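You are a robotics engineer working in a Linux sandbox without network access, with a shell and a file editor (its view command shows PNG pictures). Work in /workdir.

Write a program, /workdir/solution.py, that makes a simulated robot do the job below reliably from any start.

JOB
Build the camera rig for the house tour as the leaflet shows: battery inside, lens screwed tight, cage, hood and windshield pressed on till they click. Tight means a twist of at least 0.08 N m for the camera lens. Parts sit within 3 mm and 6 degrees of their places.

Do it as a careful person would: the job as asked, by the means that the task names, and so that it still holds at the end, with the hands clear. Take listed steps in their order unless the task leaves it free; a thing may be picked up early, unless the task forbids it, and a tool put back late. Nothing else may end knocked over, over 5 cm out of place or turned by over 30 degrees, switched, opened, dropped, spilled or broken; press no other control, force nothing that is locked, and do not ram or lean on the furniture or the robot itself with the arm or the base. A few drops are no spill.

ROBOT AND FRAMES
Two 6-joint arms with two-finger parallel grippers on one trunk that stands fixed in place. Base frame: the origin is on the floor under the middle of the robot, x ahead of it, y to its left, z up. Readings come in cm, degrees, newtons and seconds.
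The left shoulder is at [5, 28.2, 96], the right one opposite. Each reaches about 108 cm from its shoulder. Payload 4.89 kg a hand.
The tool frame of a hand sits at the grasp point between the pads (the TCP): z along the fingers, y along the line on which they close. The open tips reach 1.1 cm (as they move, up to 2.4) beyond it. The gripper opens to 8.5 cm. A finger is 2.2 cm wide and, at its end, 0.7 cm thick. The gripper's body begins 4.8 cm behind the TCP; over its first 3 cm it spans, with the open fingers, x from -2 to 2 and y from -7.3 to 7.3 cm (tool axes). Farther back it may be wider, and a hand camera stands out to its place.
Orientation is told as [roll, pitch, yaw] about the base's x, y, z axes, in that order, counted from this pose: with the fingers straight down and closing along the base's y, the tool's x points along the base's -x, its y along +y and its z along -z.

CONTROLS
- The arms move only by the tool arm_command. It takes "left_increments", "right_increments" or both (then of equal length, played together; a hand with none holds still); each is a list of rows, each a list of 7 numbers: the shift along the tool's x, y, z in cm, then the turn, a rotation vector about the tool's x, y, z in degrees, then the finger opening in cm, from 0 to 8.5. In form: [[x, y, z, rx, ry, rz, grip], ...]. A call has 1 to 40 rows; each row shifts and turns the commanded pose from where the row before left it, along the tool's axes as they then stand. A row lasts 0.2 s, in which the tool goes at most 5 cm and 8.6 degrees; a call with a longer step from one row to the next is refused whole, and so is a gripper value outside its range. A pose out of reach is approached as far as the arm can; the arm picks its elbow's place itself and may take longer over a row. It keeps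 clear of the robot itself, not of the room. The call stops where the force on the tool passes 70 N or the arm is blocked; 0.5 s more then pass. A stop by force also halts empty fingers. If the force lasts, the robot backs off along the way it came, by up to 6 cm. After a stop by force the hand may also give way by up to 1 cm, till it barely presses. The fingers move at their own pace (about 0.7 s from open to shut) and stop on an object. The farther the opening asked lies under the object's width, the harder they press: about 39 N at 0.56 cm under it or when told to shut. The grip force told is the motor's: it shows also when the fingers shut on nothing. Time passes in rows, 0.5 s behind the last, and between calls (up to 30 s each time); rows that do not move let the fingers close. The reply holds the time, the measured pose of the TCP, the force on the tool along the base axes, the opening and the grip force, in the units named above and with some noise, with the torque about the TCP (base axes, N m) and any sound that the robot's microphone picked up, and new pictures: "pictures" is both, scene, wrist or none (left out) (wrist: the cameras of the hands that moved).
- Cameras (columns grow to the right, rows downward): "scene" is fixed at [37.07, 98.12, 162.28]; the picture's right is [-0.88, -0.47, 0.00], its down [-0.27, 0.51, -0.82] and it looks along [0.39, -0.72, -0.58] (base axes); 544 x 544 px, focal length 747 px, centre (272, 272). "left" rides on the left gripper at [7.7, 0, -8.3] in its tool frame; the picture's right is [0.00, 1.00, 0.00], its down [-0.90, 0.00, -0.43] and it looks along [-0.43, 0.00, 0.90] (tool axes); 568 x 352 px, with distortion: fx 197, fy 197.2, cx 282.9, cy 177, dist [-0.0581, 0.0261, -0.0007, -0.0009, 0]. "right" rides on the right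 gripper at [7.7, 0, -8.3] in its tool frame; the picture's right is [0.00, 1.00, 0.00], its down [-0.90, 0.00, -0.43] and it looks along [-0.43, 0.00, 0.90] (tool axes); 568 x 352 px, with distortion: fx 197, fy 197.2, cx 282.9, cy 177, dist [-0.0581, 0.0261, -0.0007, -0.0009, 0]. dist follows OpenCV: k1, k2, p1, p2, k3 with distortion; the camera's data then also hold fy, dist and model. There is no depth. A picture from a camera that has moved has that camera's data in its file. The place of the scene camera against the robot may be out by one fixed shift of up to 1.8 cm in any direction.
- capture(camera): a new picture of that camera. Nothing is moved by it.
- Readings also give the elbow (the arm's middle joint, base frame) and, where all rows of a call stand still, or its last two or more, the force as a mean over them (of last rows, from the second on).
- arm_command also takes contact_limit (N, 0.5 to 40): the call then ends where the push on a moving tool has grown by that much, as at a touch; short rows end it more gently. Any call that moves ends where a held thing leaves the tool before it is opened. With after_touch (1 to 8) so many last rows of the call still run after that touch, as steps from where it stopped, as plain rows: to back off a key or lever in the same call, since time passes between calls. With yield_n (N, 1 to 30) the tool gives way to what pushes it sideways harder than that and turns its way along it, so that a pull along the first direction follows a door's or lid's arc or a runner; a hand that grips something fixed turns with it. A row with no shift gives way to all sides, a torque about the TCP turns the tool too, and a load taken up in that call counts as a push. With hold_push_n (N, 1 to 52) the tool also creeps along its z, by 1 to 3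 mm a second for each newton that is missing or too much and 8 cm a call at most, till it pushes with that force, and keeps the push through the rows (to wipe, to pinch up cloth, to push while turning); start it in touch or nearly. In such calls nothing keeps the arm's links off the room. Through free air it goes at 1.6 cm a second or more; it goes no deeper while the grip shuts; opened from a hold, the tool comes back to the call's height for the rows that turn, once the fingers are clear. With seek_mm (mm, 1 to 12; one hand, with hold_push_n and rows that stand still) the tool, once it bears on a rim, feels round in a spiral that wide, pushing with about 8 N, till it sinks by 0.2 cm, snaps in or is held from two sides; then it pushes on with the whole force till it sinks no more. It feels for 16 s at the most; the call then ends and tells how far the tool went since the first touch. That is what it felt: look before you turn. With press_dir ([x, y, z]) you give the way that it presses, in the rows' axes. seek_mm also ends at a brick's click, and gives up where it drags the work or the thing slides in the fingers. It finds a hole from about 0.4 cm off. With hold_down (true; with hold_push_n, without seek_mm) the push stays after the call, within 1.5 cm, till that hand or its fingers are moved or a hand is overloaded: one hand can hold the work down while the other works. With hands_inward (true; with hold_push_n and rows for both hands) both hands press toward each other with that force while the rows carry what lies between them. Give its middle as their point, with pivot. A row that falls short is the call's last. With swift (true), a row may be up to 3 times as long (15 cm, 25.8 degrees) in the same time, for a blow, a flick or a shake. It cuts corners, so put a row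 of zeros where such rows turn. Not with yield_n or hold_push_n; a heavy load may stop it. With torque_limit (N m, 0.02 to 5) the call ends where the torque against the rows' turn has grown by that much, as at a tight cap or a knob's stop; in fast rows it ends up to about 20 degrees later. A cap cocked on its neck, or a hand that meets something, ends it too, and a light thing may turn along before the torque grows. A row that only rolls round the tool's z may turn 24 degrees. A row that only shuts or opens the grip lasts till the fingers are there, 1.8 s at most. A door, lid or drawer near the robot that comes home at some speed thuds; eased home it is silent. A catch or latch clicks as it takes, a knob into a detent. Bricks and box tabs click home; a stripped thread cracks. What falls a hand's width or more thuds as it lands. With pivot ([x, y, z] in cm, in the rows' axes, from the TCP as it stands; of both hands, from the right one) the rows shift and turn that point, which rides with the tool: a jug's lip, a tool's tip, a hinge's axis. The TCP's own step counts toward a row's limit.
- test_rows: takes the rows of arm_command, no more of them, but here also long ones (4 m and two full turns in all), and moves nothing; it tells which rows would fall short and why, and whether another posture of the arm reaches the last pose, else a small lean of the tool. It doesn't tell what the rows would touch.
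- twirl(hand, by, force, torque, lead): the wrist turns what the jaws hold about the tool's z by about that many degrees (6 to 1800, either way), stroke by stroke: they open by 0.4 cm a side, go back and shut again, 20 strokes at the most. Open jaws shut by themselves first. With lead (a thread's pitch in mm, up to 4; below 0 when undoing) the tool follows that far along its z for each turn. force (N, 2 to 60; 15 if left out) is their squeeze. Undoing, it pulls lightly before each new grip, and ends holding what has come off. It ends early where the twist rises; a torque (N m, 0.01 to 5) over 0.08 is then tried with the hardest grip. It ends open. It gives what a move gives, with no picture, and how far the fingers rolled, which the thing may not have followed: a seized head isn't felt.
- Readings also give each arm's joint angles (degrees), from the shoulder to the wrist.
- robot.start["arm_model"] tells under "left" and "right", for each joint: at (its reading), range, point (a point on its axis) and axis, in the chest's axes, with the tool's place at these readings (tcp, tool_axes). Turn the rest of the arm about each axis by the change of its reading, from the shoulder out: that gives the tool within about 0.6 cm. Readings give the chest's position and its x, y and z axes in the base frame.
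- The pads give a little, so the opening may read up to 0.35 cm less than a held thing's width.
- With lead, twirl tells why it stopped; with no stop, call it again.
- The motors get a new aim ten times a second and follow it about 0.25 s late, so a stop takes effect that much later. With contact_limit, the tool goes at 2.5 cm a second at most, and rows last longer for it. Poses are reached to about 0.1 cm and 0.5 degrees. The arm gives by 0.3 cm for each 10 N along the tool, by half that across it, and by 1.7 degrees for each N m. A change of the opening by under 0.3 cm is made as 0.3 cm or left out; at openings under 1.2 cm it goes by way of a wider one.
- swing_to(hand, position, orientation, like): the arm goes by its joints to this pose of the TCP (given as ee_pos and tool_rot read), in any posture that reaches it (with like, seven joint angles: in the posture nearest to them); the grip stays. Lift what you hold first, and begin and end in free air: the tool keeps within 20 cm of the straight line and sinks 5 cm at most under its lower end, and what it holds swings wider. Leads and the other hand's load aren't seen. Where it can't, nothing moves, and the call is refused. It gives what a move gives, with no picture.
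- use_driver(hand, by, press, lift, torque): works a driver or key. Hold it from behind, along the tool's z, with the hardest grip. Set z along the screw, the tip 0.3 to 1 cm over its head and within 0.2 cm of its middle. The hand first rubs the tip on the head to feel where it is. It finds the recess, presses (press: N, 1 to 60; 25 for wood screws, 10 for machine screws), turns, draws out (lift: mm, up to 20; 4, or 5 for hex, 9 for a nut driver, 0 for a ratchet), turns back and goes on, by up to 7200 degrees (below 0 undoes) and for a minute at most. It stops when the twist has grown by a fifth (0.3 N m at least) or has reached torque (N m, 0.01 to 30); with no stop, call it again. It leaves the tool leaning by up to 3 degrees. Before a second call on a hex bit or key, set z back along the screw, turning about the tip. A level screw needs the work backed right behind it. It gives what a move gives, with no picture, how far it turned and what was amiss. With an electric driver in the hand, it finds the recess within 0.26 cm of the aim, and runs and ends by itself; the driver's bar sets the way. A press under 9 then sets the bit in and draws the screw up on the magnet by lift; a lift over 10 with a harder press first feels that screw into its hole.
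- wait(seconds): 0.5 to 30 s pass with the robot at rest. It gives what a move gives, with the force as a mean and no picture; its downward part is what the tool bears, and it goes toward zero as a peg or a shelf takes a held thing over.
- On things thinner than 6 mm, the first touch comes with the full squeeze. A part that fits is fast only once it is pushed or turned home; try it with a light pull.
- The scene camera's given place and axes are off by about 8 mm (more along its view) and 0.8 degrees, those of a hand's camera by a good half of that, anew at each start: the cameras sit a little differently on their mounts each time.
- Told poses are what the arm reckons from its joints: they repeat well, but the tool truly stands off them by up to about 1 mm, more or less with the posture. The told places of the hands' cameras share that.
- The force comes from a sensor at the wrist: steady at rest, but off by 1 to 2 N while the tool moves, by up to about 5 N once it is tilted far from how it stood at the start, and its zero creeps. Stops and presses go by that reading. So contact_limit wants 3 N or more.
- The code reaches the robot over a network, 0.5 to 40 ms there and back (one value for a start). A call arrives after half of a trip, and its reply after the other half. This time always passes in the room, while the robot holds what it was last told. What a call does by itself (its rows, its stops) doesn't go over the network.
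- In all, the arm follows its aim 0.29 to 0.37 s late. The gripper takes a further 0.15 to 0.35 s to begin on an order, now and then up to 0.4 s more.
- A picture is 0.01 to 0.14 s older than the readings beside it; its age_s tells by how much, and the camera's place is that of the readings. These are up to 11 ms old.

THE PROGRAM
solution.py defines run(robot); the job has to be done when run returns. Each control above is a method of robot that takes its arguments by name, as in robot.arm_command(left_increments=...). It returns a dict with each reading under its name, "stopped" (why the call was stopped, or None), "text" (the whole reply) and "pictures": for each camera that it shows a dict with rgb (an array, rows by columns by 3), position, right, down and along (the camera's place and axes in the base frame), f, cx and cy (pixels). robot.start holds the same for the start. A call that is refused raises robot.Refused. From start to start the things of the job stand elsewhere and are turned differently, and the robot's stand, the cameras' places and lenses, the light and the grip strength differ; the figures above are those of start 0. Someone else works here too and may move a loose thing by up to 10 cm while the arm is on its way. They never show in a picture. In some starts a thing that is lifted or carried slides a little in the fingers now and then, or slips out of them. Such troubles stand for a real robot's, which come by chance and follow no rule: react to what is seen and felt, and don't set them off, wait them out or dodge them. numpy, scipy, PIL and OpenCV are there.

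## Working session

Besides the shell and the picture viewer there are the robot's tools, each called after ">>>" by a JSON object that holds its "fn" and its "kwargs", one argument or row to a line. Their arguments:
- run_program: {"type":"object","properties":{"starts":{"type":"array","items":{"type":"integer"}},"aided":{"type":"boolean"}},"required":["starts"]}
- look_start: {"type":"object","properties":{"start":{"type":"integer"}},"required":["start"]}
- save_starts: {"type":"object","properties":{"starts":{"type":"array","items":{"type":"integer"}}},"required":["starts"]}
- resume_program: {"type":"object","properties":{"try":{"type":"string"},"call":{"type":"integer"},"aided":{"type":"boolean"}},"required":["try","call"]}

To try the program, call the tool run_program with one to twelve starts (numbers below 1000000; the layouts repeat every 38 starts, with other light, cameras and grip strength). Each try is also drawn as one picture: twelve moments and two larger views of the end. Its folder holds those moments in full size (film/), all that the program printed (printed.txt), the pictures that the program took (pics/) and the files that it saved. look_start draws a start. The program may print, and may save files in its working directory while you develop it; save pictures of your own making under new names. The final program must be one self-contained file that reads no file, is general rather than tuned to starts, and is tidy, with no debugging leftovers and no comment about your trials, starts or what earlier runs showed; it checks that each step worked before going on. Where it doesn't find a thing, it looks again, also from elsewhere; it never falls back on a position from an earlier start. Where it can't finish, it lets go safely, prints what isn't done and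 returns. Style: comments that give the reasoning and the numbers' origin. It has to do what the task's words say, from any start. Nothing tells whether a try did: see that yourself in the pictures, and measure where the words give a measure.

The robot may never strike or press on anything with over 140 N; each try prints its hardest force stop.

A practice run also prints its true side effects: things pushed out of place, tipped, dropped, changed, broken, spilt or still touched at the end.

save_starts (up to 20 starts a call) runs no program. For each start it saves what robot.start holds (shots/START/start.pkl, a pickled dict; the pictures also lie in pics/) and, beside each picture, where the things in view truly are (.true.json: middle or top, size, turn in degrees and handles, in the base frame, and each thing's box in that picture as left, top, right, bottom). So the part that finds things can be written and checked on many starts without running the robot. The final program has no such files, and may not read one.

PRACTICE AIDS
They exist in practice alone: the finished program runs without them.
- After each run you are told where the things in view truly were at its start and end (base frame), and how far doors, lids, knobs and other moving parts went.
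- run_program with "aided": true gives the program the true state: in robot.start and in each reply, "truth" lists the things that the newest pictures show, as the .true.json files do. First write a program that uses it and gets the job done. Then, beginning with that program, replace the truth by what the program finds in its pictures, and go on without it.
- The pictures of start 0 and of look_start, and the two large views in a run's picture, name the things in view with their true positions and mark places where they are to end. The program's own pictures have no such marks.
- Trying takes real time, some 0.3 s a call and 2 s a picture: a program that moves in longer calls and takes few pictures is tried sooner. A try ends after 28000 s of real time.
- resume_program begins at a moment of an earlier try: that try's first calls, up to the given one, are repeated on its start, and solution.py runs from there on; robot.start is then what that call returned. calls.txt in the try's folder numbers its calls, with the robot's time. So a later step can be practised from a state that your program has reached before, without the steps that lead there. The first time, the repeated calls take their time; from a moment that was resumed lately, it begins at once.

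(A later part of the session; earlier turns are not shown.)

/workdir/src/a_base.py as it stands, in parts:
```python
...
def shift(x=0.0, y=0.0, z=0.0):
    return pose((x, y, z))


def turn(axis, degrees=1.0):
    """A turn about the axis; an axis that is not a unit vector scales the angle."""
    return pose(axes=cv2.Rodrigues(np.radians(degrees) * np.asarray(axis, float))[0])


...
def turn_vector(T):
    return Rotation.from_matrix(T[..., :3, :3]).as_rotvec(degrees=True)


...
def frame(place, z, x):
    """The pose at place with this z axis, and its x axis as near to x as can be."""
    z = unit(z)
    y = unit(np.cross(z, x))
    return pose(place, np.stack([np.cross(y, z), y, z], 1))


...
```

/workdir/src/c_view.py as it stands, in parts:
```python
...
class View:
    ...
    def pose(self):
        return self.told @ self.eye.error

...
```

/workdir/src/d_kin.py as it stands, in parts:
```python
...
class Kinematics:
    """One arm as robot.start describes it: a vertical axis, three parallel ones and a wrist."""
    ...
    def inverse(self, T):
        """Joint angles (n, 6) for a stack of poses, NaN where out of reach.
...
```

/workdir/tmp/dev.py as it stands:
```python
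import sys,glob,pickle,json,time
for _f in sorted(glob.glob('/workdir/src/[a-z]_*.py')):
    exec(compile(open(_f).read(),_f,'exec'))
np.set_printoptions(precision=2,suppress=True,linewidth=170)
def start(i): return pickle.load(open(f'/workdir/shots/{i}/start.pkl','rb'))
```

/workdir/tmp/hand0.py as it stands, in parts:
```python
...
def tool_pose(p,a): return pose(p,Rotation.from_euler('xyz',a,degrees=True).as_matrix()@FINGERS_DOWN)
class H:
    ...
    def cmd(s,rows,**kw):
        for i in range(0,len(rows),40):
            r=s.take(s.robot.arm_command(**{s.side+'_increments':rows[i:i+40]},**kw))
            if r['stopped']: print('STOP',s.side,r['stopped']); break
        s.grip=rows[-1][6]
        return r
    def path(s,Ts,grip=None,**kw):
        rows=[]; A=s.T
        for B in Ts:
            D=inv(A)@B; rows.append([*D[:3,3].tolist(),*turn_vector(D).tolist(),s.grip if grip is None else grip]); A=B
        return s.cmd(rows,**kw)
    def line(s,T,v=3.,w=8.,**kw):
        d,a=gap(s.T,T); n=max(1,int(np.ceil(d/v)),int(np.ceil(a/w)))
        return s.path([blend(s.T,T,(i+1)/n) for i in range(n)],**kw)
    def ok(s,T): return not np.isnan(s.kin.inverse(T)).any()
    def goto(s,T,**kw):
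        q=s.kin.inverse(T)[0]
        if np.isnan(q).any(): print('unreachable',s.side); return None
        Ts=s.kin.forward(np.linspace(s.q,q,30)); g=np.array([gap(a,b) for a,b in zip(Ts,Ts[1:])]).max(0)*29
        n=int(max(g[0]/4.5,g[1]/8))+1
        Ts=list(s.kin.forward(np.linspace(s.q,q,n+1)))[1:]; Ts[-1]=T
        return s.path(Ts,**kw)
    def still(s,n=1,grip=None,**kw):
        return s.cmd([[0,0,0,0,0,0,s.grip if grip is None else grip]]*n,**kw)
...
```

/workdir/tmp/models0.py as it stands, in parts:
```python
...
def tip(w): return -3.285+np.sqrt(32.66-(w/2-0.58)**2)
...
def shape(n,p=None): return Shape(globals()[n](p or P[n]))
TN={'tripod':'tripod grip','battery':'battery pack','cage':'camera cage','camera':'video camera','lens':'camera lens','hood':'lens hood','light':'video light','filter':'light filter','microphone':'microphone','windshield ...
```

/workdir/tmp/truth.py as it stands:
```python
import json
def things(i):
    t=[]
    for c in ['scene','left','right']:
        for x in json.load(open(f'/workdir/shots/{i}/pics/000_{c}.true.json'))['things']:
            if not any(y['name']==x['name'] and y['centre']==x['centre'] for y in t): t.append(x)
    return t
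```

View /workdir/start0/pics/000_scene.png

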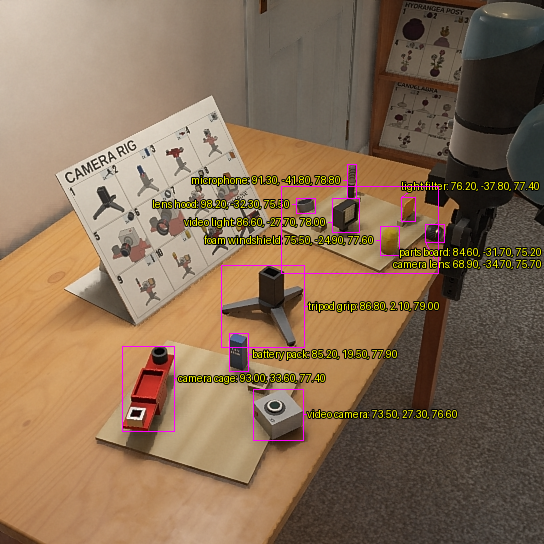

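```bash
cd /workdir && python3 -c "
import cv2,numpy as np,glob
fs=sorted(glob.glob('runs/010_start4/pics/*.png'))[3:]
ims=[cv2.imread(f)[:290] for f in fs]
ims+=[ims[0]*0]
cv2.imwrite('tmp/a.png',np.vstack([np.hstack(ims[i:i+3]) for i in range(0,15,3)]))
fs=sorted(glob.glob('runs/006_start18/pics/*.png'))[3:]
ims=[cv2.imread(f)[:300] for f in fs[:6]]
cv2.imwrite('tmp/b.png',np.vstack([np.hstack(ims[i:i+3]) for i in range(0,6,3)]))
"
```

```text
(no output)
```

View /workdir/tmp/a.png

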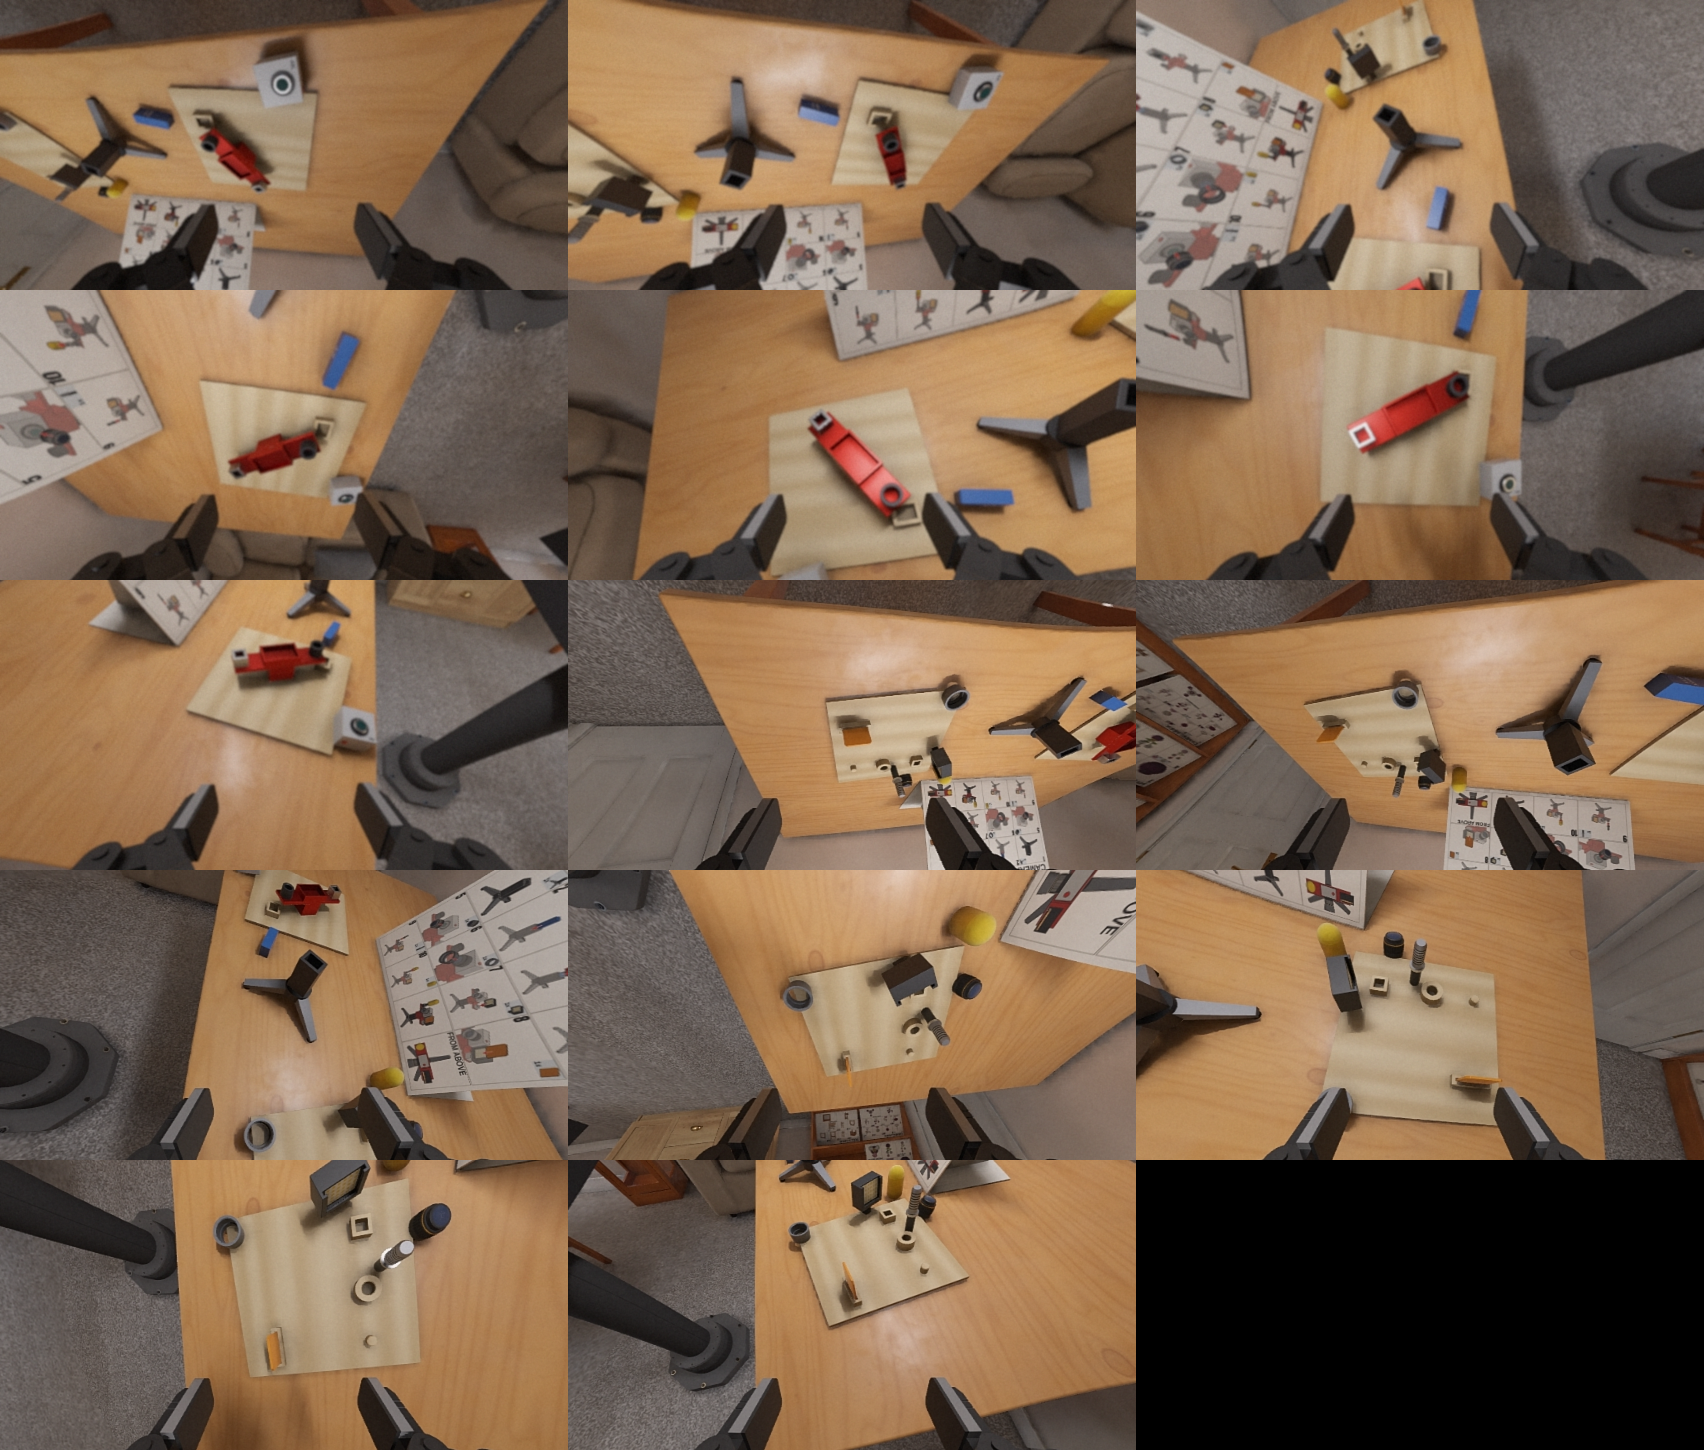

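View /workdir/tmp/b.png

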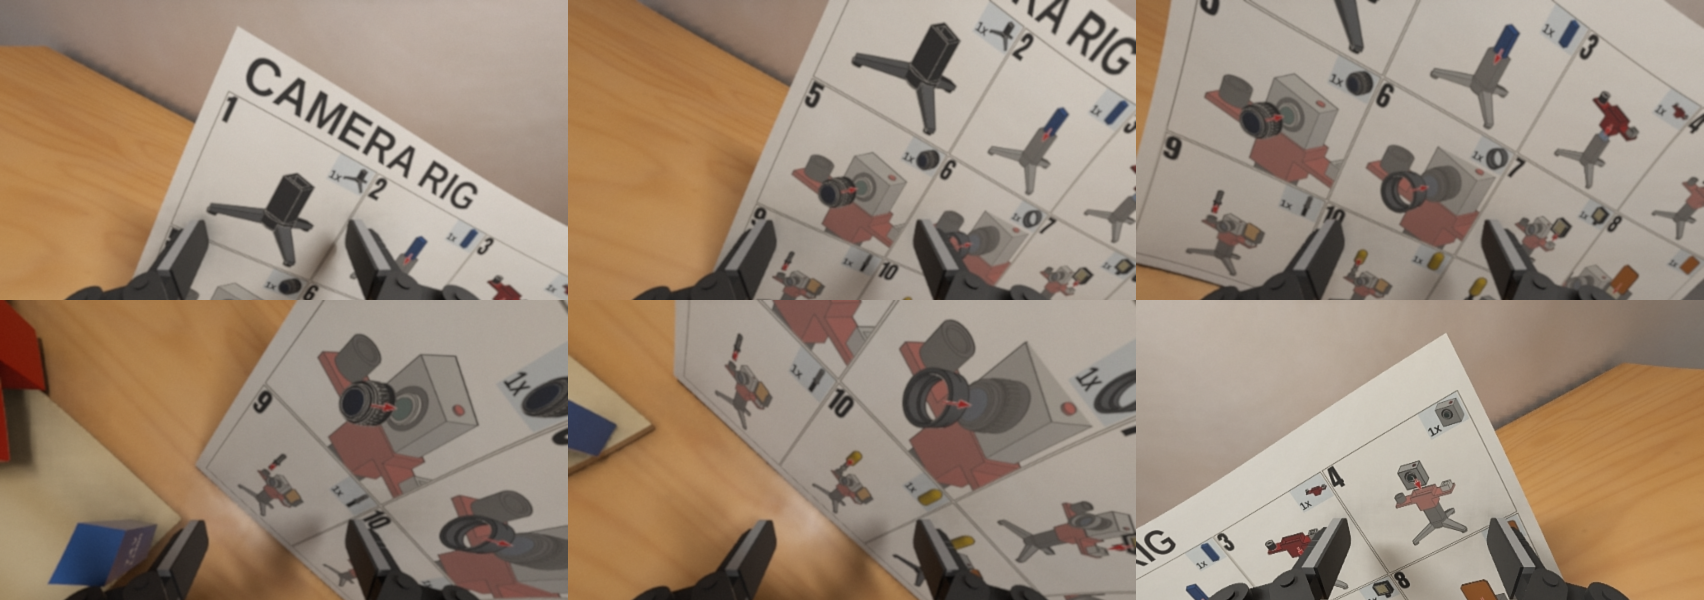

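```bash
cd /workdir && cat runs/008_start36/calls.txt | head -70; cd tmp; python3 -c "
from hand0 import *
from truth import things
for i in (14,20):
    for t in things(i): print(i,t['name'],t['centre'],t['yaw'],t['tilt'])
k=Kinematics(start(14),'left'); print(k.points,k.axes,k.at,k.low,k.high,k.tool,k.wrist)
"
```

```text
1 1.5 s arm_command
2 2.7 s arm_command
3 5.5 s arm_command
4 7.0 s arm_command
5 8.2 s arm_command
6 9.2 s arm_command
7 12.1 s arm_command
8 15.7 s arm_command
9 17.1 s arm_command
10 21.2 s arm_command
11 24.2 s arm_command
12 25.3 s arm_command
13 25.3 s capture
14 25.3 s capture
15 27.1 s arm_command
16 28.2 s arm_command
17 28.2 s capture
18 30.0 s arm_command
19 31.1 s arm_command
20 31.1 s capture
21 34.1 s arm_command
22 35.1 s arm_command
23 35.2 s capture
24 37.6 s arm_command
25 38.6 s arm_command
26 38.6 s capture
27 40.3 s arm_command
28 42.7 s arm_command
29 43.8 s arm_command
30 43.8 s capture
31 46.8 s arm_command
32 47.9 s arm_command
33 47.9 s capture
34 50.9 s arm_command
35 51.9 s arm_command
36 52.0 s capture
37 56.2 s arm_command
38 59.2 s arm_command
39 63.0 s arm_command
40 65.9 s arm_command
41 67.3 s arm_command
42 68.5 s arm_command
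43 69.6 s arm_command
44 72.4 s arm_command
45 75.4 s arm_command
46 76.9 s arm_command
47 79.3 s arm_command
48 80.3 s arm_command
49 81.8 s arm_command
50 85.8 s arm_command
51 87.2 s arm_command
52 91.4 s arm_command
53 94.4 s arm_command
54 95.5 s arm_command
55 95.5 s capture
56 95.5 s capture
57 97.3 s arm_command
58 98.4 s arm_command
59 98.4 s capture
60 100.2 s arm_command
61 101.2 s arm_command
62 101.3 s capture
63 104.3 s arm_command
64 105.3 s arm_command
65 105.3 s capture
66 107.8 s arm_command
67 108.8 s arm_command
68 108.8 s capture
69 110.7 s arm_command
70 113.1 s arm_command
14 tripod grip [75.2, 0.4, 79.0] 152.0 0
14 battery pack [97.2, 31.5, 74.9] 71.0 90
14 video camera [70.9, 35.9, 76.6] 172.0 0
14 video light [96.3, -27.3, 77.2] 75.0 0
14 light filter [73.9, -33.0, 77.4] -90.0 3
14 microphone [91.0, -25.6, 78.8] -54.0 0
14 camera cage [77.3, 20.8, 77.4] 156.0 0
14 camera lens [66.1, -16.9, 75.5] 29.0 0
14 lens hood [77.2, -20.2, 75.8] 116.0 0
14 foam windshield [84.1, -30.4, 77.6] -161.0 0
14 parts board [81.0, -25.5, 75.2] -90.0 0
14 parts board [79.0, 32.9, 75.0] -111.0 0
20 tripod grip [73.6, -1.4, 79.0] 4.0 0
20 battery pack [66.5, 22.9, 77.1] 16.0 0
20 video camera [88.2, 22.5, 76.6] 80.0 0
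20 video light [90.2, -21.1, 78.0] 129.0 0
20 light filter [70.1, -31.3, 77.4] -99.0 3
20 microphone [74.5, -18.2, 78.8] 49.0 0
20 camera cage [92.1, 40.5, 77.4] -154.0 0
20 camera lens [77.0, -13.5, 76.3] 5.0 0
20 lens hood [65.6, -17.5, 75.5] -7.0 16
20 foam windshield [95.1, -18.3, 76.9] -91.0 0
20 parts board [82.7, 31.9, 75.0] -90.0 0
20 parts board [78.3, -25.0, 75.2] -99.0 0
[[  6.01  42.01  96.  ]
 [  3.87  28.38  96.  ]
 [ 10.71  40.56 138.22]
 [ 48.88  34.57 131.59]
 [ 46.91  22.03 131.59]
 [ 56.79  20.47 121.6 ]] [[ 0.    0.   -1.  ]
 [ 0.16  0.99  0.  ]
 [ 0.16  0.99  0.  ]
 [-0.16 -0.99  0.  ]
 [ 0.99 -0.16  0.  ]
 [-0.    0.    1.  ]] [ 8.92  6.57 93.16 99.75 89.98  8.93] [-170.  -95.    2.  -66. -170. -175.] [170. 112. 164. 273. 170. 175.] [[ -1.    -0.     0.    56.79]
 [ -0.     1.    -0.    20.47]
 [ -0.    -0.    -1.   107.39]
 [  0.     0.     0.     1.  ]] [ 56.78  20.48 131.59]
```

```bash
cd /workdir && cp solution.py tmp/survey_prog.py && cat > tmp/exp.py <<'EOF'
from hand0 import *
import models0 as M
def tru(robot,n,r=None):
    r=r or robot.capture(camera='scene')
    t=[x for x in r['truth'] if x['name']==M.TN[n]] if isinstance(r['truth'],list) else [x for x in r['truth']['things'] if x['name']==M.TN[n]]
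    return t[0] if t else None
def tpose(n,t):
    return pose(t['centre'])@turn(Z,t['yaw'])@pose(-M.shape(n).middle)
def say(tag,a,ref=None,full=False):
    T=a.T if ref is None else inv(ref)@a.T
    txt=a.r['text']
    print(tag,T[:3,3].round(2),'F',a.F,'M',a.M,'w',a.width,'|',a.r['stopped'],'|',[l for l in txt.split('\n') if 'ound' in l or 'click' in l or 'mic' in l or 'felt' in l] if not full else txt)
def pick_sym(a,Ts):
    Ts=np.array(Ts); q=a.kin.inverse(Ts); c=np.abs(q[:,5])
    return Ts[np.nanargmin(c)]
def down(z): return pose((0,0,z),FINGERS_DOWN)
RZ=lambda d: turn(Z,d)
UP=lambda d: shift(z=d)
EOF
cat > solution.py <<'EOF'
import sys; sys.path.insert(0,'/workdir/tmp')
from exp import *
RIG=pose((77,0,74))@RZ(-90)
def run(robot):
    L,R=H(robot,'left'),H(robot,'right')
    R.goto(tool_pose([55,-50,104],[0,0,0]))
    r=robot.capture(camera='scene'); 
    T={n:tru(robot,n,r) for n in M.TN}
    T0=tpose('tripod',T['tripod']); print(T0[:3,3])
    g=down(8.7)   # closes along y
    for g,src in ((down(8.7)@RZ(180*0),T0),(down(8.7)@RZ(90),RIG),(down(8.7),RIG)):
        gs=[g,g@RZ(180)]; c=[np.abs(L.kin.inverse(np.array([src@x,RIG@x]))[:,5]).max() for x in gs]; g=gs[np.nanargmin(c)]
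        L.goto(UP(6)@src@g,grip=6.); L.line(src@g,v=2); L.still(1,grip=0); say('grip',L)
        if src is T0:
            L.line(UP(1)@L.T); L.line(UP(1)@RIG@g); L.line(RIG@g,v=.5)
        say('set',L,RIG); L.still(1,grip=6); L.line(UP(6)@L.T)
        print(tru(robot,'tripod'))
    # battery
    B=tpose('battery',T['battery'])
    g=down(6.2-0.2+0.0)@RZ(90)@shift(z=-0.9)
    w=2.4; g=down(6.2-1.0+M.tip(2.4))@RZ(90)
    L.goto(UP(8)@B@g,grip=4.); L.line(B@g,v=2); L.still(1,grip=0); say('grip',L); L.still(1,grip=4.); L.line(UP(4)@L.T)
    g=down(6.2-1.0+M.tip(1.8))
    L.goto(UP(4)@B@g,grip=4.); L.line(B@g,v=2); L.still(1,grip=0); say('grip',L)
    L.line(UP(12)@L.T); 
    G=pick_sym(L,[RIG@UP(10.5)@RZ(a)@g for a in (0,180)]); L.goto(G); L.still(2,pictures='both'); say('above',L,RIG@UP(g[2,3]))
    for k in range(7):
        L.line(UP(-1)@G if k==0 else UP(-1-k)@G,v=.3,contact_limit=6); say('in',L,RIG@UP(g[2,3]),full=k==0)
        if L.r['stopped']: break
    L.still(1,grip=3.5); say('open',L); L.line(UP(6)@L.T); L.still(1,pictures='both')
    print(tru(robot,'battery'),tru(robot,'tripod'))
EOF
```

```text
(no output)
```

>>> {"fn": "run_program", "kwargs": {
  "starts": [20],
  "aided": true
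}}

```text
start 20: the program ran to its end; ended at 57 s after 40 calls; force stops 0; side effects: none; picture: runs/011_start20/film.png
truly, at the start (base frame, cm): tripod grip middle [73.6, -1.4, 79.0], turned 4.0 degrees; battery pack middle [66.5, 22.9, 77.1], turned 16.0 degrees; video camera middle [88.2, 22.5, 76.6], turned 80.0 degrees; video light middle [90.2, -21.1, 78.0], turned 129.0 degrees; light filter middle [70.1, -31.3, 77.4], turned -99.0 degrees; microphone middle [74.5, -18.2, 78.8], turned 49.0 degrees; camera cage middle [92.1, 40.5, 77.4], turned -154.0 degrees; camera lens middle [77.0, -13.5, 76.3], turned 5.0 degrees; lens hood middle [65.6, -17.5, 75.5], turned -7.0 degrees; foam windshield middle [95.1, -18.3, 76.9], turned -91.0 degrees; parts board middle [82.7, 31.9, 75.0], turned -90.0 degrees; parts board middle [78.3, -25.0, 75.2], turned -99.0 degrees
truly, at the end (base frame, cm): tripod grip middle [79.0, 0.0, 79.0], turned -90.0 degrees; battery pack middle [76.9, 0.0, 82.3], turned -90.0 degrees; video camera middle [88.2, 22.5, 76.6], turned 80.0 degrees; video light middle [90.2, -21.1, 78.0], turned 129.0 degrees; light filter middle [70.1, -31.3, 77.4], turned -99.0 degrees; microphone middle [74.5, -18.2, 78.8], turned 49.0 degrees; camera cage middle [92.1, 40.5, 77.4], turned -154.0 degrees; camera lens middle [77.0, -13.5, 76.3], turned 5.0 degrees; lens hood middle [65.6, -17.5, 75.5], turned -7.0 degrees; foam windshield middle [95.1, -18.3, 76.9], turned -91.0 degrees; parts board middle [78.3, -25.0, 75.2], turned -99.0 degrees; leaflet middle [109.9, 4.1, 87.3], turned -94.0 degrees; parts board middle [82.7, 31.9, 75.0], turned -90.0 degrees
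-1.2 -0.4  1.3] M [-0.24 -0.17  0.03] w 3.59 | None | []
set [-0.08 -0.06  8.68] F [-1.2 -0.4  1.3] M [-0.24 -0.17  0.03] w 3.59 | None | []
{'name': 'tripod grip', 'centre': [79.0, 0.0, 79.0], 'size': [16.6, 14.6, 10.0], 'yaw': -90.0, 'tilt': 0, 'foot_top_z': [74.0, 84.0]}
grip [76.95  0.06 82.77] F [ 0.3 -0.3  0.2] M [ 0.02 -0.02  0.  ] w 2.99 | None | []
set [-0.06 -0.05  8.77] F [ 0.3 -0.3  0.2] M [ 0.02 -0.02  0.  ] w 2.99 | None | []
{'name': 'tripod grip', 'centre': [79.0, 0.0, 79.0], 'size': [16.6, 14.6, 10.0], 'yaw': -90.0, 'tilt': 0, 'foot_top_z': [74.0, 84.0]}
grip [66.54 22.92 81.59] F [-0.2  0.   0.5] M [-0.02 -0.08  0.02] w 2.39 | None | []
grip [66.5  22.94 81.67] F [-0.2 -0.3  0.5] M [-0.01 -0.06  0.  ] w 1.79 | None | []
above [ 0.04 -0.05 10.34] F [-0.1  0.3 -0.8] M [-0.05 -0.02  0.01] w 1.79 | None | []
STOP left stopped in row 3 (left hand): the force on the tool changed by as much as was asked; the commanded pose now lies on the row's line, as far along as the tool got
in [-0.03  0.01  9.85] F [-0.7  0.3 -1.2] M [ 0.08  0.01 -0.01] w 1.79 | stopped in row 3 (left hand): the force on the tool changed by as much as was asked; the commanded pose now lies on the row's line, as far along as the tool got | t: 53.3
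left_ee_pos: [77.01, 0.03, 91.47]
left_tool_rot: [-0.2, 0.1, -90.0]
left_contact_force: [-0.7, 0.3, -1.2]
left_ft_torque: [0.08, 0.01, -0.01]
left_width: 1.79
left_gripper_force: 39.7
left_joint angles: [21.2, 50.8, 0.0, 49.7, 100.3, 90.0, -68.7]
left_elbow: [36.39, 29.39, 122.9]
right_ee_pos: [55.01, -50.0, 103.99]
right_tool_rot: [-0.1, -0.1, 0.0]
right_contact_force: [0.3, 0.4, 0.0]
right_ft_torque: [-0.05, 0.04, 0.01]
right_width: 8.53
right_gripper_force: 0.0
right_joint angles: [-24.9, -0.1, 0.0, 105.3, 105.3, 90.0, -24.9]
right_elbow: [6.2, -41.32, 138.52]
left joints allow a turn about the tool's z of: [100.0, -240.0]
chest position: [0.02, 0.0, 96.0]
chest axes: [[1.0, 0.0, -0.0001], [0.0, 1.0, 0.0], [0.0001, 0.0, 1.0]]
stopped in row 3 (left hand): the force on the tool changed by as much as was asked; the commanded pose now lies on the row's line, as far along as the tool got
open [77.04 -0.08 91.47] F [-0.2 -0.1 -0.6] M [-0.01 -0.04  0.  ] w 3.48 | None | []
{'name': 'battery pack', 'centre': [76.9, 0.0, 82.3], 'size': [2.4, 1.8, 6.2], 'yaw': -90.0, 'tilt': 0, 'foot_top_z': [79.2, 85.4]} {'name': 'tripod grip', 'centre': [79.0, 0.0, 79.0], 'size': [16.6, 14.6, 10.0], 'yaw': -90.0, 'tilt': 0, 'foot_top_z': [74.0, 84.0]}
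```

```bash
cd /workdir && head -12 runs/011_start20/printed.txt; tail -3 runs/011_start20/calls.txt; cat > solution.py <<'EOF'
import sys; sys.path.insert(0,'/workdir/tmp')
from exp import *
RIG=pose((76.95,0,74))@RZ(-90)
def extra(a):
    return [l for l in a.r['text'].split('\n') if not l.startswith(('left_','right_','chest','t:','left joints','right joints'))]
def say(tag,a,ref=None):
    T=a.T if ref is None else inv(ref)@a.T
    print(tag,T[:3,3].round(2),'F',a.F,'M',a.M,'w',a.width,extra(a))
def run(robot):
    L,R=H(robot,'left',start(20)),H(robot,'right',start(20))
    r=robot.capture(camera='scene'); 
    T={n:tru(robot,n,r) for n in M.TN}
    C=tpose('cage',T['cage'])
    g=down(2.9+M.tip(4))
    gs=[g,g@RZ(180)]; c=[np.abs(L.kin.inverse(np.array([C@x,UP(12)@RIG@x]))[:,5]).max() for x in gs]; print(c); g=gs[np.nanargmin(c)]
    L.line(UP(6)@L.T); L.goto(UP(12)@C@g,grip=6.); L.line(C@g,v=2); L.still(1,grip=0); say('grip',L,C)
    L.line(UP(14)@L.T); G=UP(12)@RIG@g; L.goto(G); L.still(2,pictures='both'); say('above',L,RIG@UP(g[2,3])); print(tru(robot,'cage'))
    L.line(UP(-3.5)@G,v=.2,contact_limit=4); say('in',L,RIG@UP(g[2,3]))
    L.still(3,hold_push_n=15,seek_mm=3); say('seek',L,RIG@UP(g[2,3])); print(tru(robot,'cage'))
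    L.still(10,hold_push_n=30); say('push',L,RIG@UP(g[2,3])); print(tru(robot,'cage'))
    L.still(1,grip=6); say('open',L); L.line(UP(6)@L.T); L.still(1,pictures='both')
    print(tru(robot,'cage'),tru(robot,'tripod'))
EOF
```

```text
[73.74 -3.39 73.8 ]
grip [73.7  -3.41 82.55] F [-2.6  1.2  1.2] M [-0.04 -0.16  0.05] w 2.99 | None | []
set [-0.03  0.01  8.71] F [ 0.  -0.1 -3.8] M [ 0.   -0.02  0.02] w 2.99 | None | []
{'name': 'tripod grip', 'centre': [79.1, -0.1, 79.0], 'size': [16.6, 14.6, 10.0], 'yaw': -91.0, 'tilt': 0, 'foot_top_z': [74.0, 84.0]}
grip [76.94  0.08 82.68] F [-1.2 -0.4  1.3] M [-0.24 -0.17  0.03] w 3.59 | None | []
set [-0.08 -0.06  8.68] F [-1.2 -0.4  1.3] M [-0.24 -0.17  0.03] w 3.59 | None | []
{'name': 'tripod grip', 'centre': [79.0, 0.0, 79.0], 'size': [16.6, 14.6, 10.0], 'yaw': -90.0, 'tilt': 0, 'foot_top_z': [74.0, 84.0]}
grip [76.95  0.06 82.77] F [ 0.3 -0.3  0.2] M [ 0.02 -0.02  0.  ] w 2.99 | None | []
set [-0.06 -0.05  8.77] F [ 0.3 -0.3  0.2] M [ 0.02 -0.02  0.  ] w 2.99 | None | []
{'name': 'tripod grip', 'centre': [79.0, 0.0, 79.0], 'size': [16.6, 14.6, 10.0], 'yaw': -90.0, 'tilt': 0, 'foot_top_z': [74.0, 84.0]}
grip [66.54 22.92 81.59] F [-0.2  0.   0.5] M [-0.02 -0.08  0.02] w 2.39 | None | []
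grip [66.5  22.94 81.67] F [-0.2 -0.3  0.5] M [-0.01 -0.06  0.  ] w 1.79 | None | []
38 56.5 s arm_command
39 56.5 s capture
40 56.5 s capture
```

>>> {"fn": "resume_program", "kwargs": {
  "try": "011_start20",
  "call": 40,
  "aided": true
}}

```text
start 20: the program ran to its end; ended at 89 s after 19 calls; force stops 0; side effects: none; picture: runs/012_start20/film.png
truly, at the start (base frame, cm): tripod grip middle [73.6, -1.4, 79.0], turned 4.0 degrees; battery pack middle [66.5, 22.9, 77.1], turned 16.0 degrees; video camera middle [88.2, 22.5, 76.6], turned 80.0 degrees; video light middle [90.2, -21.1, 78.0], turned 129.0 degrees; light filter middle [70.1, -31.3, 77.4], turned -99.0 degrees; microphone middle [74.5, -18.2, 78.8], turned 49.0 degrees; camera cage middle [92.1, 40.5, 77.4], turned -154.0 degrees; camera lens middle [77.0, -13.5, 76.3], turned 5.0 degrees; lens hood middle [65.6, -17.5, 75.5], turned -7.0 degrees; foam windshield middle [95.1, -18.3, 76.9], turned -91.0 degrees; parts board middle [82.7, 31.9, 75.0], turned -90.0 degrees; parts board middle [78.3, -25.0, 75.2], turned -99.0 degrees
truly, at the end (base frame, cm): tripod grip middle [79.0, 0.0, 79.0], turned -90.0 degrees; video camera middle [88.2, 22.5, 76.6], turned 80.0 degrees; light filter middle [70.1, -31.3, 77.4], turned -99.0 degrees; microphone middle [74.5, -18.2, 78.8], turned 49.0 degrees; camera cage middle [76.9, 0.0, 85.4], turned -90.0 degrees; camera lens middle [77.0, -13.5, 76.3], turned 5.0 degrees; lens hood middle [65.6, -17.5, 75.5], turned -7.0 degrees; foam windshield middle [95.1, -18.3, 76.9], turned -91.0 degrees; parts board middle [78.3, -25.0, 75.2], turned -99.0 degrees; leaflet middle [109.9, 4.1, 87.3], turned -94.0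 degrees; parts board middle [82.7, 31.9, 75.0], turned -90.0 degrees
[np.float64(161.95287309861655), np.float64(111.27552549501695)]
grip [-0.12 -0.05  5.21] F [-0.1 -0.4  0.4] M [ 0.04 -0.02  0.03] w 4.0 []
above [ 0.02  0.2  11.79] F [ 0.1  0.4 -1.3] M [-0.05  0.    0.01] w 4.0 []
{'name': 'camera cage', 'centre': [77.1, -0.2, 88.3], 'size': [16.4, 4.0, 5.2], 'yaw': -90.0, 'tilt': 0, 'foot_top_z': [85.7, 91.0]}
STOP left stopped in row 11 (left hand): the force on the tool changed by as much as was asked; the commanded pose now lies on the row's line, as far along as the tool got
in [ 0.02  0.01 10.27] F [ 0.3 -0.6  0.8] M [0.1  0.06 0.02] w 4.0 ["stopped in row 11 (left hand): the force on the tool changed by as much as was asked; the commanded pose now lies on the row's line, as far along as the tool got"]
STOP left stopped in row 3 (left hand): it sank and bears again, or is held from two sides; the commanded pose is now the measured one
seek [-0.18 -0.01  8.96] F [-0.3 -0.4  1.9] M [ 0.04 -0.1   0.01] w 4.0 ['the left tool went since the first touch: [-0.03, 0.21, -1.27]', 'stopped in row 3 (left hand): it sank and bears again, or is held from two sides; the commanded pose is now the measured one']
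{'name': 'camera cage', 'centre': [76.9, 0.0, 85.5], 'size': [16.4, 4.0, 5.2], 'yaw': -90.0, 'tilt': 0, 'foot_top_z': [82.9, 88.1]}
push [-0.21  0.02  8.81] F [-6.1  2.9 28. ] M [ 0.06  0.13 -0.02] w 4.0 ['heard: snap']
{'name': 'camera cage', 'centre': [76.9, 0.0, 85.4], 'size': [16.4, 4.0, 5.2], 'yaw': -90.0, 'tilt': 0, 'foot_top_z': [82.8, 88.0]}
open [76.97  0.21 87.96] F [-0.1 -0.2  0. ] M [ 0.02 -0.04 -0.01] w 6.03 []
{'name': 'camera cage', 'centre': [76.9, 0.0, 85.4], 'size': [16.4, 4.0, 5.2], 'yaw': -90.0, 'tilt': 0, 'foot_top_z': [82.8, 88.0]} {'name': 'tripod grip', 'centre': [79.0, 0.0, 79.0], 'size': [16.6, 14.6, 10.0], 'yaw': -90.0, 'tilt': 0, 'foot_top_z': [74.0, 84.0]}
```

```bash
cd /workdir && cat >> tmp/exp.py <<'EOF'
def extra(a):
    return [l[:110] for l in a.r['text'].split('\n') if not l.startswith(('left_','right_','chest','t:','left joints','right joints'))]
def say(tag,a,ref=None):
    T=a.T if ref is None else inv(ref)@a.T
    print(tag,T[:3,3].round(2),turn_vector(T).round(1),'F',a.F,'M',a.M,'w',a.width,extra(a))
def settle(a,T,n=2):
    for _ in range(n): a.line(T); a.still(1)
def tr(robot,*ns):
    r=robot.capture(camera='scene')
    for n in ns:
        t=tru(robot,n,r); print('   ',n,t and (t['centre'],t['yaw'],t['tilt']))
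def best(a,gs,Ts):
    c=[np.abs(a.kin.inverse(np.array([T@x for T in Ts]))[:,5]).max() for x in gs]; return gs[np.nanargmin(c)]
EOF
sed -i "s/if r\['stopped'\]: print('STOP',s.side,r\['stopped'\]); break/if r['stopped']: break/" tmp/hand0.py
cat > solution.py <<'EOF'
import sys; sys.path.insert(0,'/workdir/tmp')
from exp import *
RIG=pose((76.92,0,74))@RZ(-90)
CAM=RIG@pose((0,1.6,15.0))@turn(X,90)
def run(robot):
    L,R=H(robot,'left',start(20)),H(robot,'right',start(20))
    C=pose((88.2,22.5,74.8))@RZ(80)
    L.line(UP(8)@L.T)
    g=down(2.0)@RZ(90); L.goto(UP(8)@C@g@RZ(0) if L.ok(C@g) else UP(8)@C@g@RZ(180),grip=8.)
    g=frame((0,0.7,2.1),(0,-1,-1),(0,1,-1)); g=best(L,[g,g@RZ(180)],[C,CAM])
    L.goto(C@g@shift(z=-6),grip=8.); L.line(C@g,v=2); settle(L,C@g,1); L.still(1,grip=0); say('grip',L,C@g)
    L.line(UP(17)@L.T); G=CAM@g; L.goto(UP(2.5)@G); settle(L,UP(2)@G); L.still(1,pictures='both'); say('above',L,G); tr(robot,'camera')
    L.line(UP(-.5)@G,v=.2,contact_limit=4); say('in',L,G); tr(robot,'camera')
    pd=list(G[:3,:3].T@-Z)
    L.still(3,hold_push_n=10,seek_mm=4,press_dir=pd); say('seek',L,G); tr(robot,'camera')
    L.still(10,hold_push_n=25,press_dir=pd); say('push',L,G); tr(robot,'camera')
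    L.line(UP(.5)@L.T,v=.1,contact_limit=6); say('pull',L,G); tr(robot,'camera','cage','tripod')
    L.line(UP(-1)@L.T,v=.1,contact_limit=6); say('back',L,G); tr(robot,'camera','cage','tripod')
    L.still(1,grip=7); say('open',L); L.line(L.T@shift(z=-6)); L.still(1,pictures='both')
    tr(robot,'camera','cage','tripod')
EOF
```

```text
(no output)
```

>>> {"fn": "resume_program", "kwargs": {
  "try": "012_start20",
  "call": 59,
  "aided": true
}}

```text
start 20: the program ran to its end; ended at 140 s after 29 calls; force stops 0; side effects: none; picture: runs/013_start20/film.png
truly, at the start (base frame, cm): tripod grip middle [73.6, -1.4, 79.0], turned 4.0 degrees; battery pack middle [66.5, 22.9, 77.1], turned 16.0 degrees; video camera middle [88.2, 22.5, 76.6], turned 80.0 degrees; video light middle [90.2, -21.1, 78.0], turned 129.0 degrees; light filter middle [70.1, -31.3, 77.4], turned -99.0 degrees; microphone middle [74.5, -18.2, 78.8], turned 49.0 degrees; camera cage middle [92.1, 40.5, 77.4], turned -154.0 degrees; camera lens middle [77.0, -13.5, 76.3], turned 5.0 degrees; lens hood middle [65.6, -17.5, 75.5], turned -7.0 degrees; foam windshield middle [95.1, -18.3, 76.9], turned -91.0 degrees; parts board middle [82.7, 31.9, 75.0], turned -90.0 degrees; parts board middle [78.3, -25.0, 75.2], turned -99.0 degrees
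truly, at the end (base frame, cm): tripod grip middle [79.2, -0.3, 79.0], turned -90.0 degrees; video camera middle [76.9, -0.4, 89.0], turned -90.0 degrees; video light middle [90.2, -21.1, 78.0], turned 129.0 degrees; light filter middle [70.1, -31.3, 77.4], turned -99.0 degrees; microphone middle [74.5, -18.2, 78.8], turned 49.0 degrees; camera cage middle [77.1, -0.3, 85.4], turned -90.0 degrees; camera lens middle [77.0, -13.5, 76.3], turned 5.0 degrees; lens hood middle [65.6, -17.5, 75.5], turned -7.0 degrees; foam windshield middle [95.1, -18.3, 76.9], turned -91.0 degrees; parts board middle [78.3, -25.0, 75.2], turned -99.0 degrees; leaflet middle [109.9, 4.1, 87.3], turned -94.0 degrees; parts board middle [82.7, 31.9, 75.0], turned -90.0 degrees
grip [-0.03 -0.05 -0.05] [-0.2  0.1 -0.1] F [-1.   0.5  0.8] M [0.05 0.01 0.  ] w 5.59 []
above [ 1.39 -0.04 -1.4 ] [ 0.1 -0.5  0.1] F [-0.2  0.8 -0.3] M [-0.05  0.08 -0.08] w 5.59 []
    camera ([76.7, 0.0, 90.9], -90.0, 89)
in [ 0.05 -0.03 -0.04] [-0.1  0.1 -0.1] F [-0.3  1.   1.9] M [-0.09  0.11 -0.07] w 5.59 ['stopped in row 12 (left hand): the force on the tool changed by as much as was asked; the commanded pose now l']
    camera ([76.7, 0.0, 89.0], -90.0, 90)
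seek [0.12 0.35 0.09] [ 0.1  0.3 -0.2] F [-3.3  4.3  7.3] M [-0.06  0.05 -0.14] w 5.59 ['the left tool went since the first touch: [0.14, -0.42, 0.0]']
    camera ([76.9, -0.4, 89.0], -90.0, 90)
push [0.07 0.31 0.1 ] [ 0.1  0.8 -0.3] F [-2.3  5.6 23.3] M [ 0.    0.12 -0.14] w 5.59 []
    camera ([76.9, -0.4, 89.0], -90.0, 90)
pull [0.11 0.33 0.1 ] [ 0.1  0.4 -0.2] F [-1.1  3.6  3.5] M [-0.12  0.05 -0.15] w 5.59 ['stopped in row 3 (left hand): the force on the tool changed by as much as was asked; the commanded pose now li']
    camera ([76.9, -0.4, 89.0], -90.0, 90)
    cage ([77.1, -0.3, 85.4], -90.0, 0)
    tripod ([79.2, -0.3, 79.0], -90.0, 0)
back [0.09 0.32 0.09] [ 0.1  0.5 -0.3] F [-1.   3.5  1.8] M [-0.13  0.   -0.14] w 5.59 ['stopped in row 5 (left hand): the force on the tool changed by as much as was asked; the commanded pose now li']
    camera ([76.9, -0.4, 89.0], -90.0, 90)
    cage ([77.1, -0.3, 85.4], -90.0, 0)
    tripod ([79.2, -0.3, 79.0], -90.0, 0)
open [76.6  -0.39 89.72] [166.    0.6  68.9] F [0.  1.2 1.1] M [-0.07  0.07 -0.1 ] w 7.05 []
    camera ([76.9, -0.4, 89.0], -90.0, 90)
    cage ([77.1, -0.3, 85.4], -90.0, 0)
    tripod ([79.2, -0.3, 79.0], -90.0, 0)
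```

```bash
cd /workdir && tail -1 runs/013_start20/calls.txt; cat > solution.py <<'EOF'
import sys; sys.path.insert(0,'/workdir/tmp')
from exp import *
RIG=pose((77.12,-.33,74))@RZ(-90)
CAM=RIG@pose((0,1.6,15.0))@turn(X,90)
LENS=CAM@shift(0,.55,3.2)
def run(robot):
    L,R=H(robot,'left',start(20)),H(robot,'right',start(20))
    g=frame((0,1.6,1.6),-Y,Z); G=CAM@g
    L.goto(UP(7)@G,grip=7.5); L.line(G); settle(L,G,1); L.still(1,grip=0); say('grip',L,G); tr(robot,'camera','tripod')
    L.line(UP(.6)@G,v=.1); L.still(3); say('lift',L,G); tr(robot,'camera','tripod')
    L.line(G,v=.1); L.still(3); say('down',L,G); tr(robot,'camera','tripod')
    S=pose((77.0,-13.5,74.8))
    for a in (90,0):
        g=down(0.9+M.tip(3.3))@RZ(a)
        R.goto(UP(7)@S@g,grip=5.); R.line(S@g); settle(R,S@g,1); R.still(1,grip=0); say('grip',R,S@g)
        if a: R.still(1,grip=5.); R.line(UP(4)@R.T)
    R.line(UP(6)@R.T)
    G=pick_sym(R,[LENS@g@RZ(a) for a in range(0,360,90)]); print(R.kin.inverse(G))
    R.goto(shift(-4,-12,2)@G); R.goto(G@shift(z=-2)); settle(R,G@shift(z=-1.2)); R.still(1,pictures='both'); robot.capture(camera='left'); say('front',R,G); tr(robot,'lens','camera')
    R.line(G@shift(z=.3),v=.1,contact_limit=4); say('touch',R,G); tr(robot,'lens','camera'); say('left',L)
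    R.still(1,pictures='both'); robot.capture(camera='left')
EOF
```

```text
88 139.5 s capture
```

>>> {"fn": "resume_program", "kwargs": {
  "try": "013_start20",
  "call": 88,
  "aided": true
}}

```text
start 20: the program ran to its end; ended at 189 s after 38 calls; force stops 6, the hardest at 114 N; side effects: rig camera is still touched; picture: runs/014_start20/film.png
truly, at the start (base frame, cm): tripod grip middle [73.6, -1.4, 79.0], turned 4.0 degrees; battery pack middle [66.5, 22.9, 77.1], turned 16.0 degrees; video camera middle [88.2, 22.5, 76.6], turned 80.0 degrees; video light middle [90.2, -21.1, 78.0], turned 129.0 degrees; light filter middle [70.1, -31.3, 77.4], turned -99.0 degrees; microphone middle [74.5, -18.2, 78.8], turned 49.0 degrees; camera cage middle [92.1, 40.5, 77.4], turned -154.0 degrees; camera lens middle [77.0, -13.5, 76.3], turned 5.0 degrees; lens hood middle [65.6, -17.5, 75.5], turned -7.0 degrees; foam windshield middle [95.1, -18.3, 76.9], turned -91.0 degrees; parts board middle [82.7, 31.9, 75.0], turned -90.0 degrees; parts board middle [78.3, -25.0, 75.2], turned -99.0 degrees
truly, at the end (base frame, cm): tripod grip middle [73.5, 2.8, 79.0], turned -106.0 degrees; video camera middle [71.3, 3.3, 89.2], turned -106.0 degrees; video light middle [90.2, -21.1, 78.0], turned 129.0 degrees; camera cage middle [71.5, 3.3, 85.4], turned -106.0 degrees; camera lens middle [77.0, -13.6, 76.3], turned 6.0 degrees; foam windshield middle [95.1, -18.3, 76.9], turned -91.0 degrees; parts board middle [78.3, -25.0, 75.2], turned -99.0 degrees; leaflet middle [109.9, 4.1, 87.3], turned -94.0 degrees; parts board middle [82.7, 31.9, 75.0], turned -90.0 degrees
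grip [0.01 0.02 0.03] [ 0.2 -0.1  0.2] F [-0.5  0.1 -0.1] M [-0.03 -0.04  0.02] w 5.59 []
    camera ([76.9, -0.4, 89.0], -90.0, 90)
    tripod ([79.2, -0.3, 79.0], -90.0, 0)
lift [-0.02  0.01 -0.61] [ 0.1 -0.1  0.2] F [-0.1 -0.2 -2.1] M [ 0.04 -0.02  0.01] w 5.59 []
    camera ([76.9, -0.4, 89.7], -90.0, 90)
    tripod ([79.2, -0.3, 79.0], -90.0, 0)
down [ 0.03  0.03 -0.04] [ 0.1 -0.  -0.3] F [-0.8  1.  -1. ] M [ 0.08  0.04 -0.04] w 5.59 []
    camera ([76.8, -0.4, 89.1], -89.0, 90)
    tripod ([79.2, -0.3, 79.0], -90.0, 0)
grip [-0.15  0.02 -1.13] [0.1 0.  0.7] F [ -5.  -12.5  33. ] M [ 3.97 -0.84  0.32] w 3.28 []
grip [-1.01  0.2  -5.03] [-5.1 -2.2 -0.7] F [-0.1 -0.2  0.3] M [ 0.02 -0.01  0.01] w 0.0 ['stops so far: 2, the hardest at 88 N']
[[ 31.64  65.26  85.6  240.87 121.63   0.  ]]
front [ 1.1  -6.84  5.73] [ 2.8  9.2 -1.7] F [ 2.7 -1.2 -1.3] M [ 0.02 -0.23  0.07] w 0.0 ['stops so far: 6, the hardest at 114 N']
    lens ([77.0, -13.6, 76.3], 6.0, 0)
    camera ([71.3, 3.2, 89.2], -106.0, 88)
touch [ 1.11 -6.8   5.69] [ 2.8  9.2 -1.6] F [ 2.8 -1.8 -1.5] M [ 0.03 -0.24  0.11] w 0.0 ['stops so far: 6, the hardest at 114 N', 'stopped in row 4 (right hand): the force on the tool changed by as much as was asked (hand on the other arm); ']
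    lens ([77.0, -13.6, 76.3], 6.0, 0)
    camera ([71.3, 3.3, 89.2], -106.0, 88)
left [77.09 -0.3  90.64] [ -0.5 180.   -0.2] F [-0.8  1.  -1. ] M [ 0.08  0.04 -0.04] w 5.59 []
```

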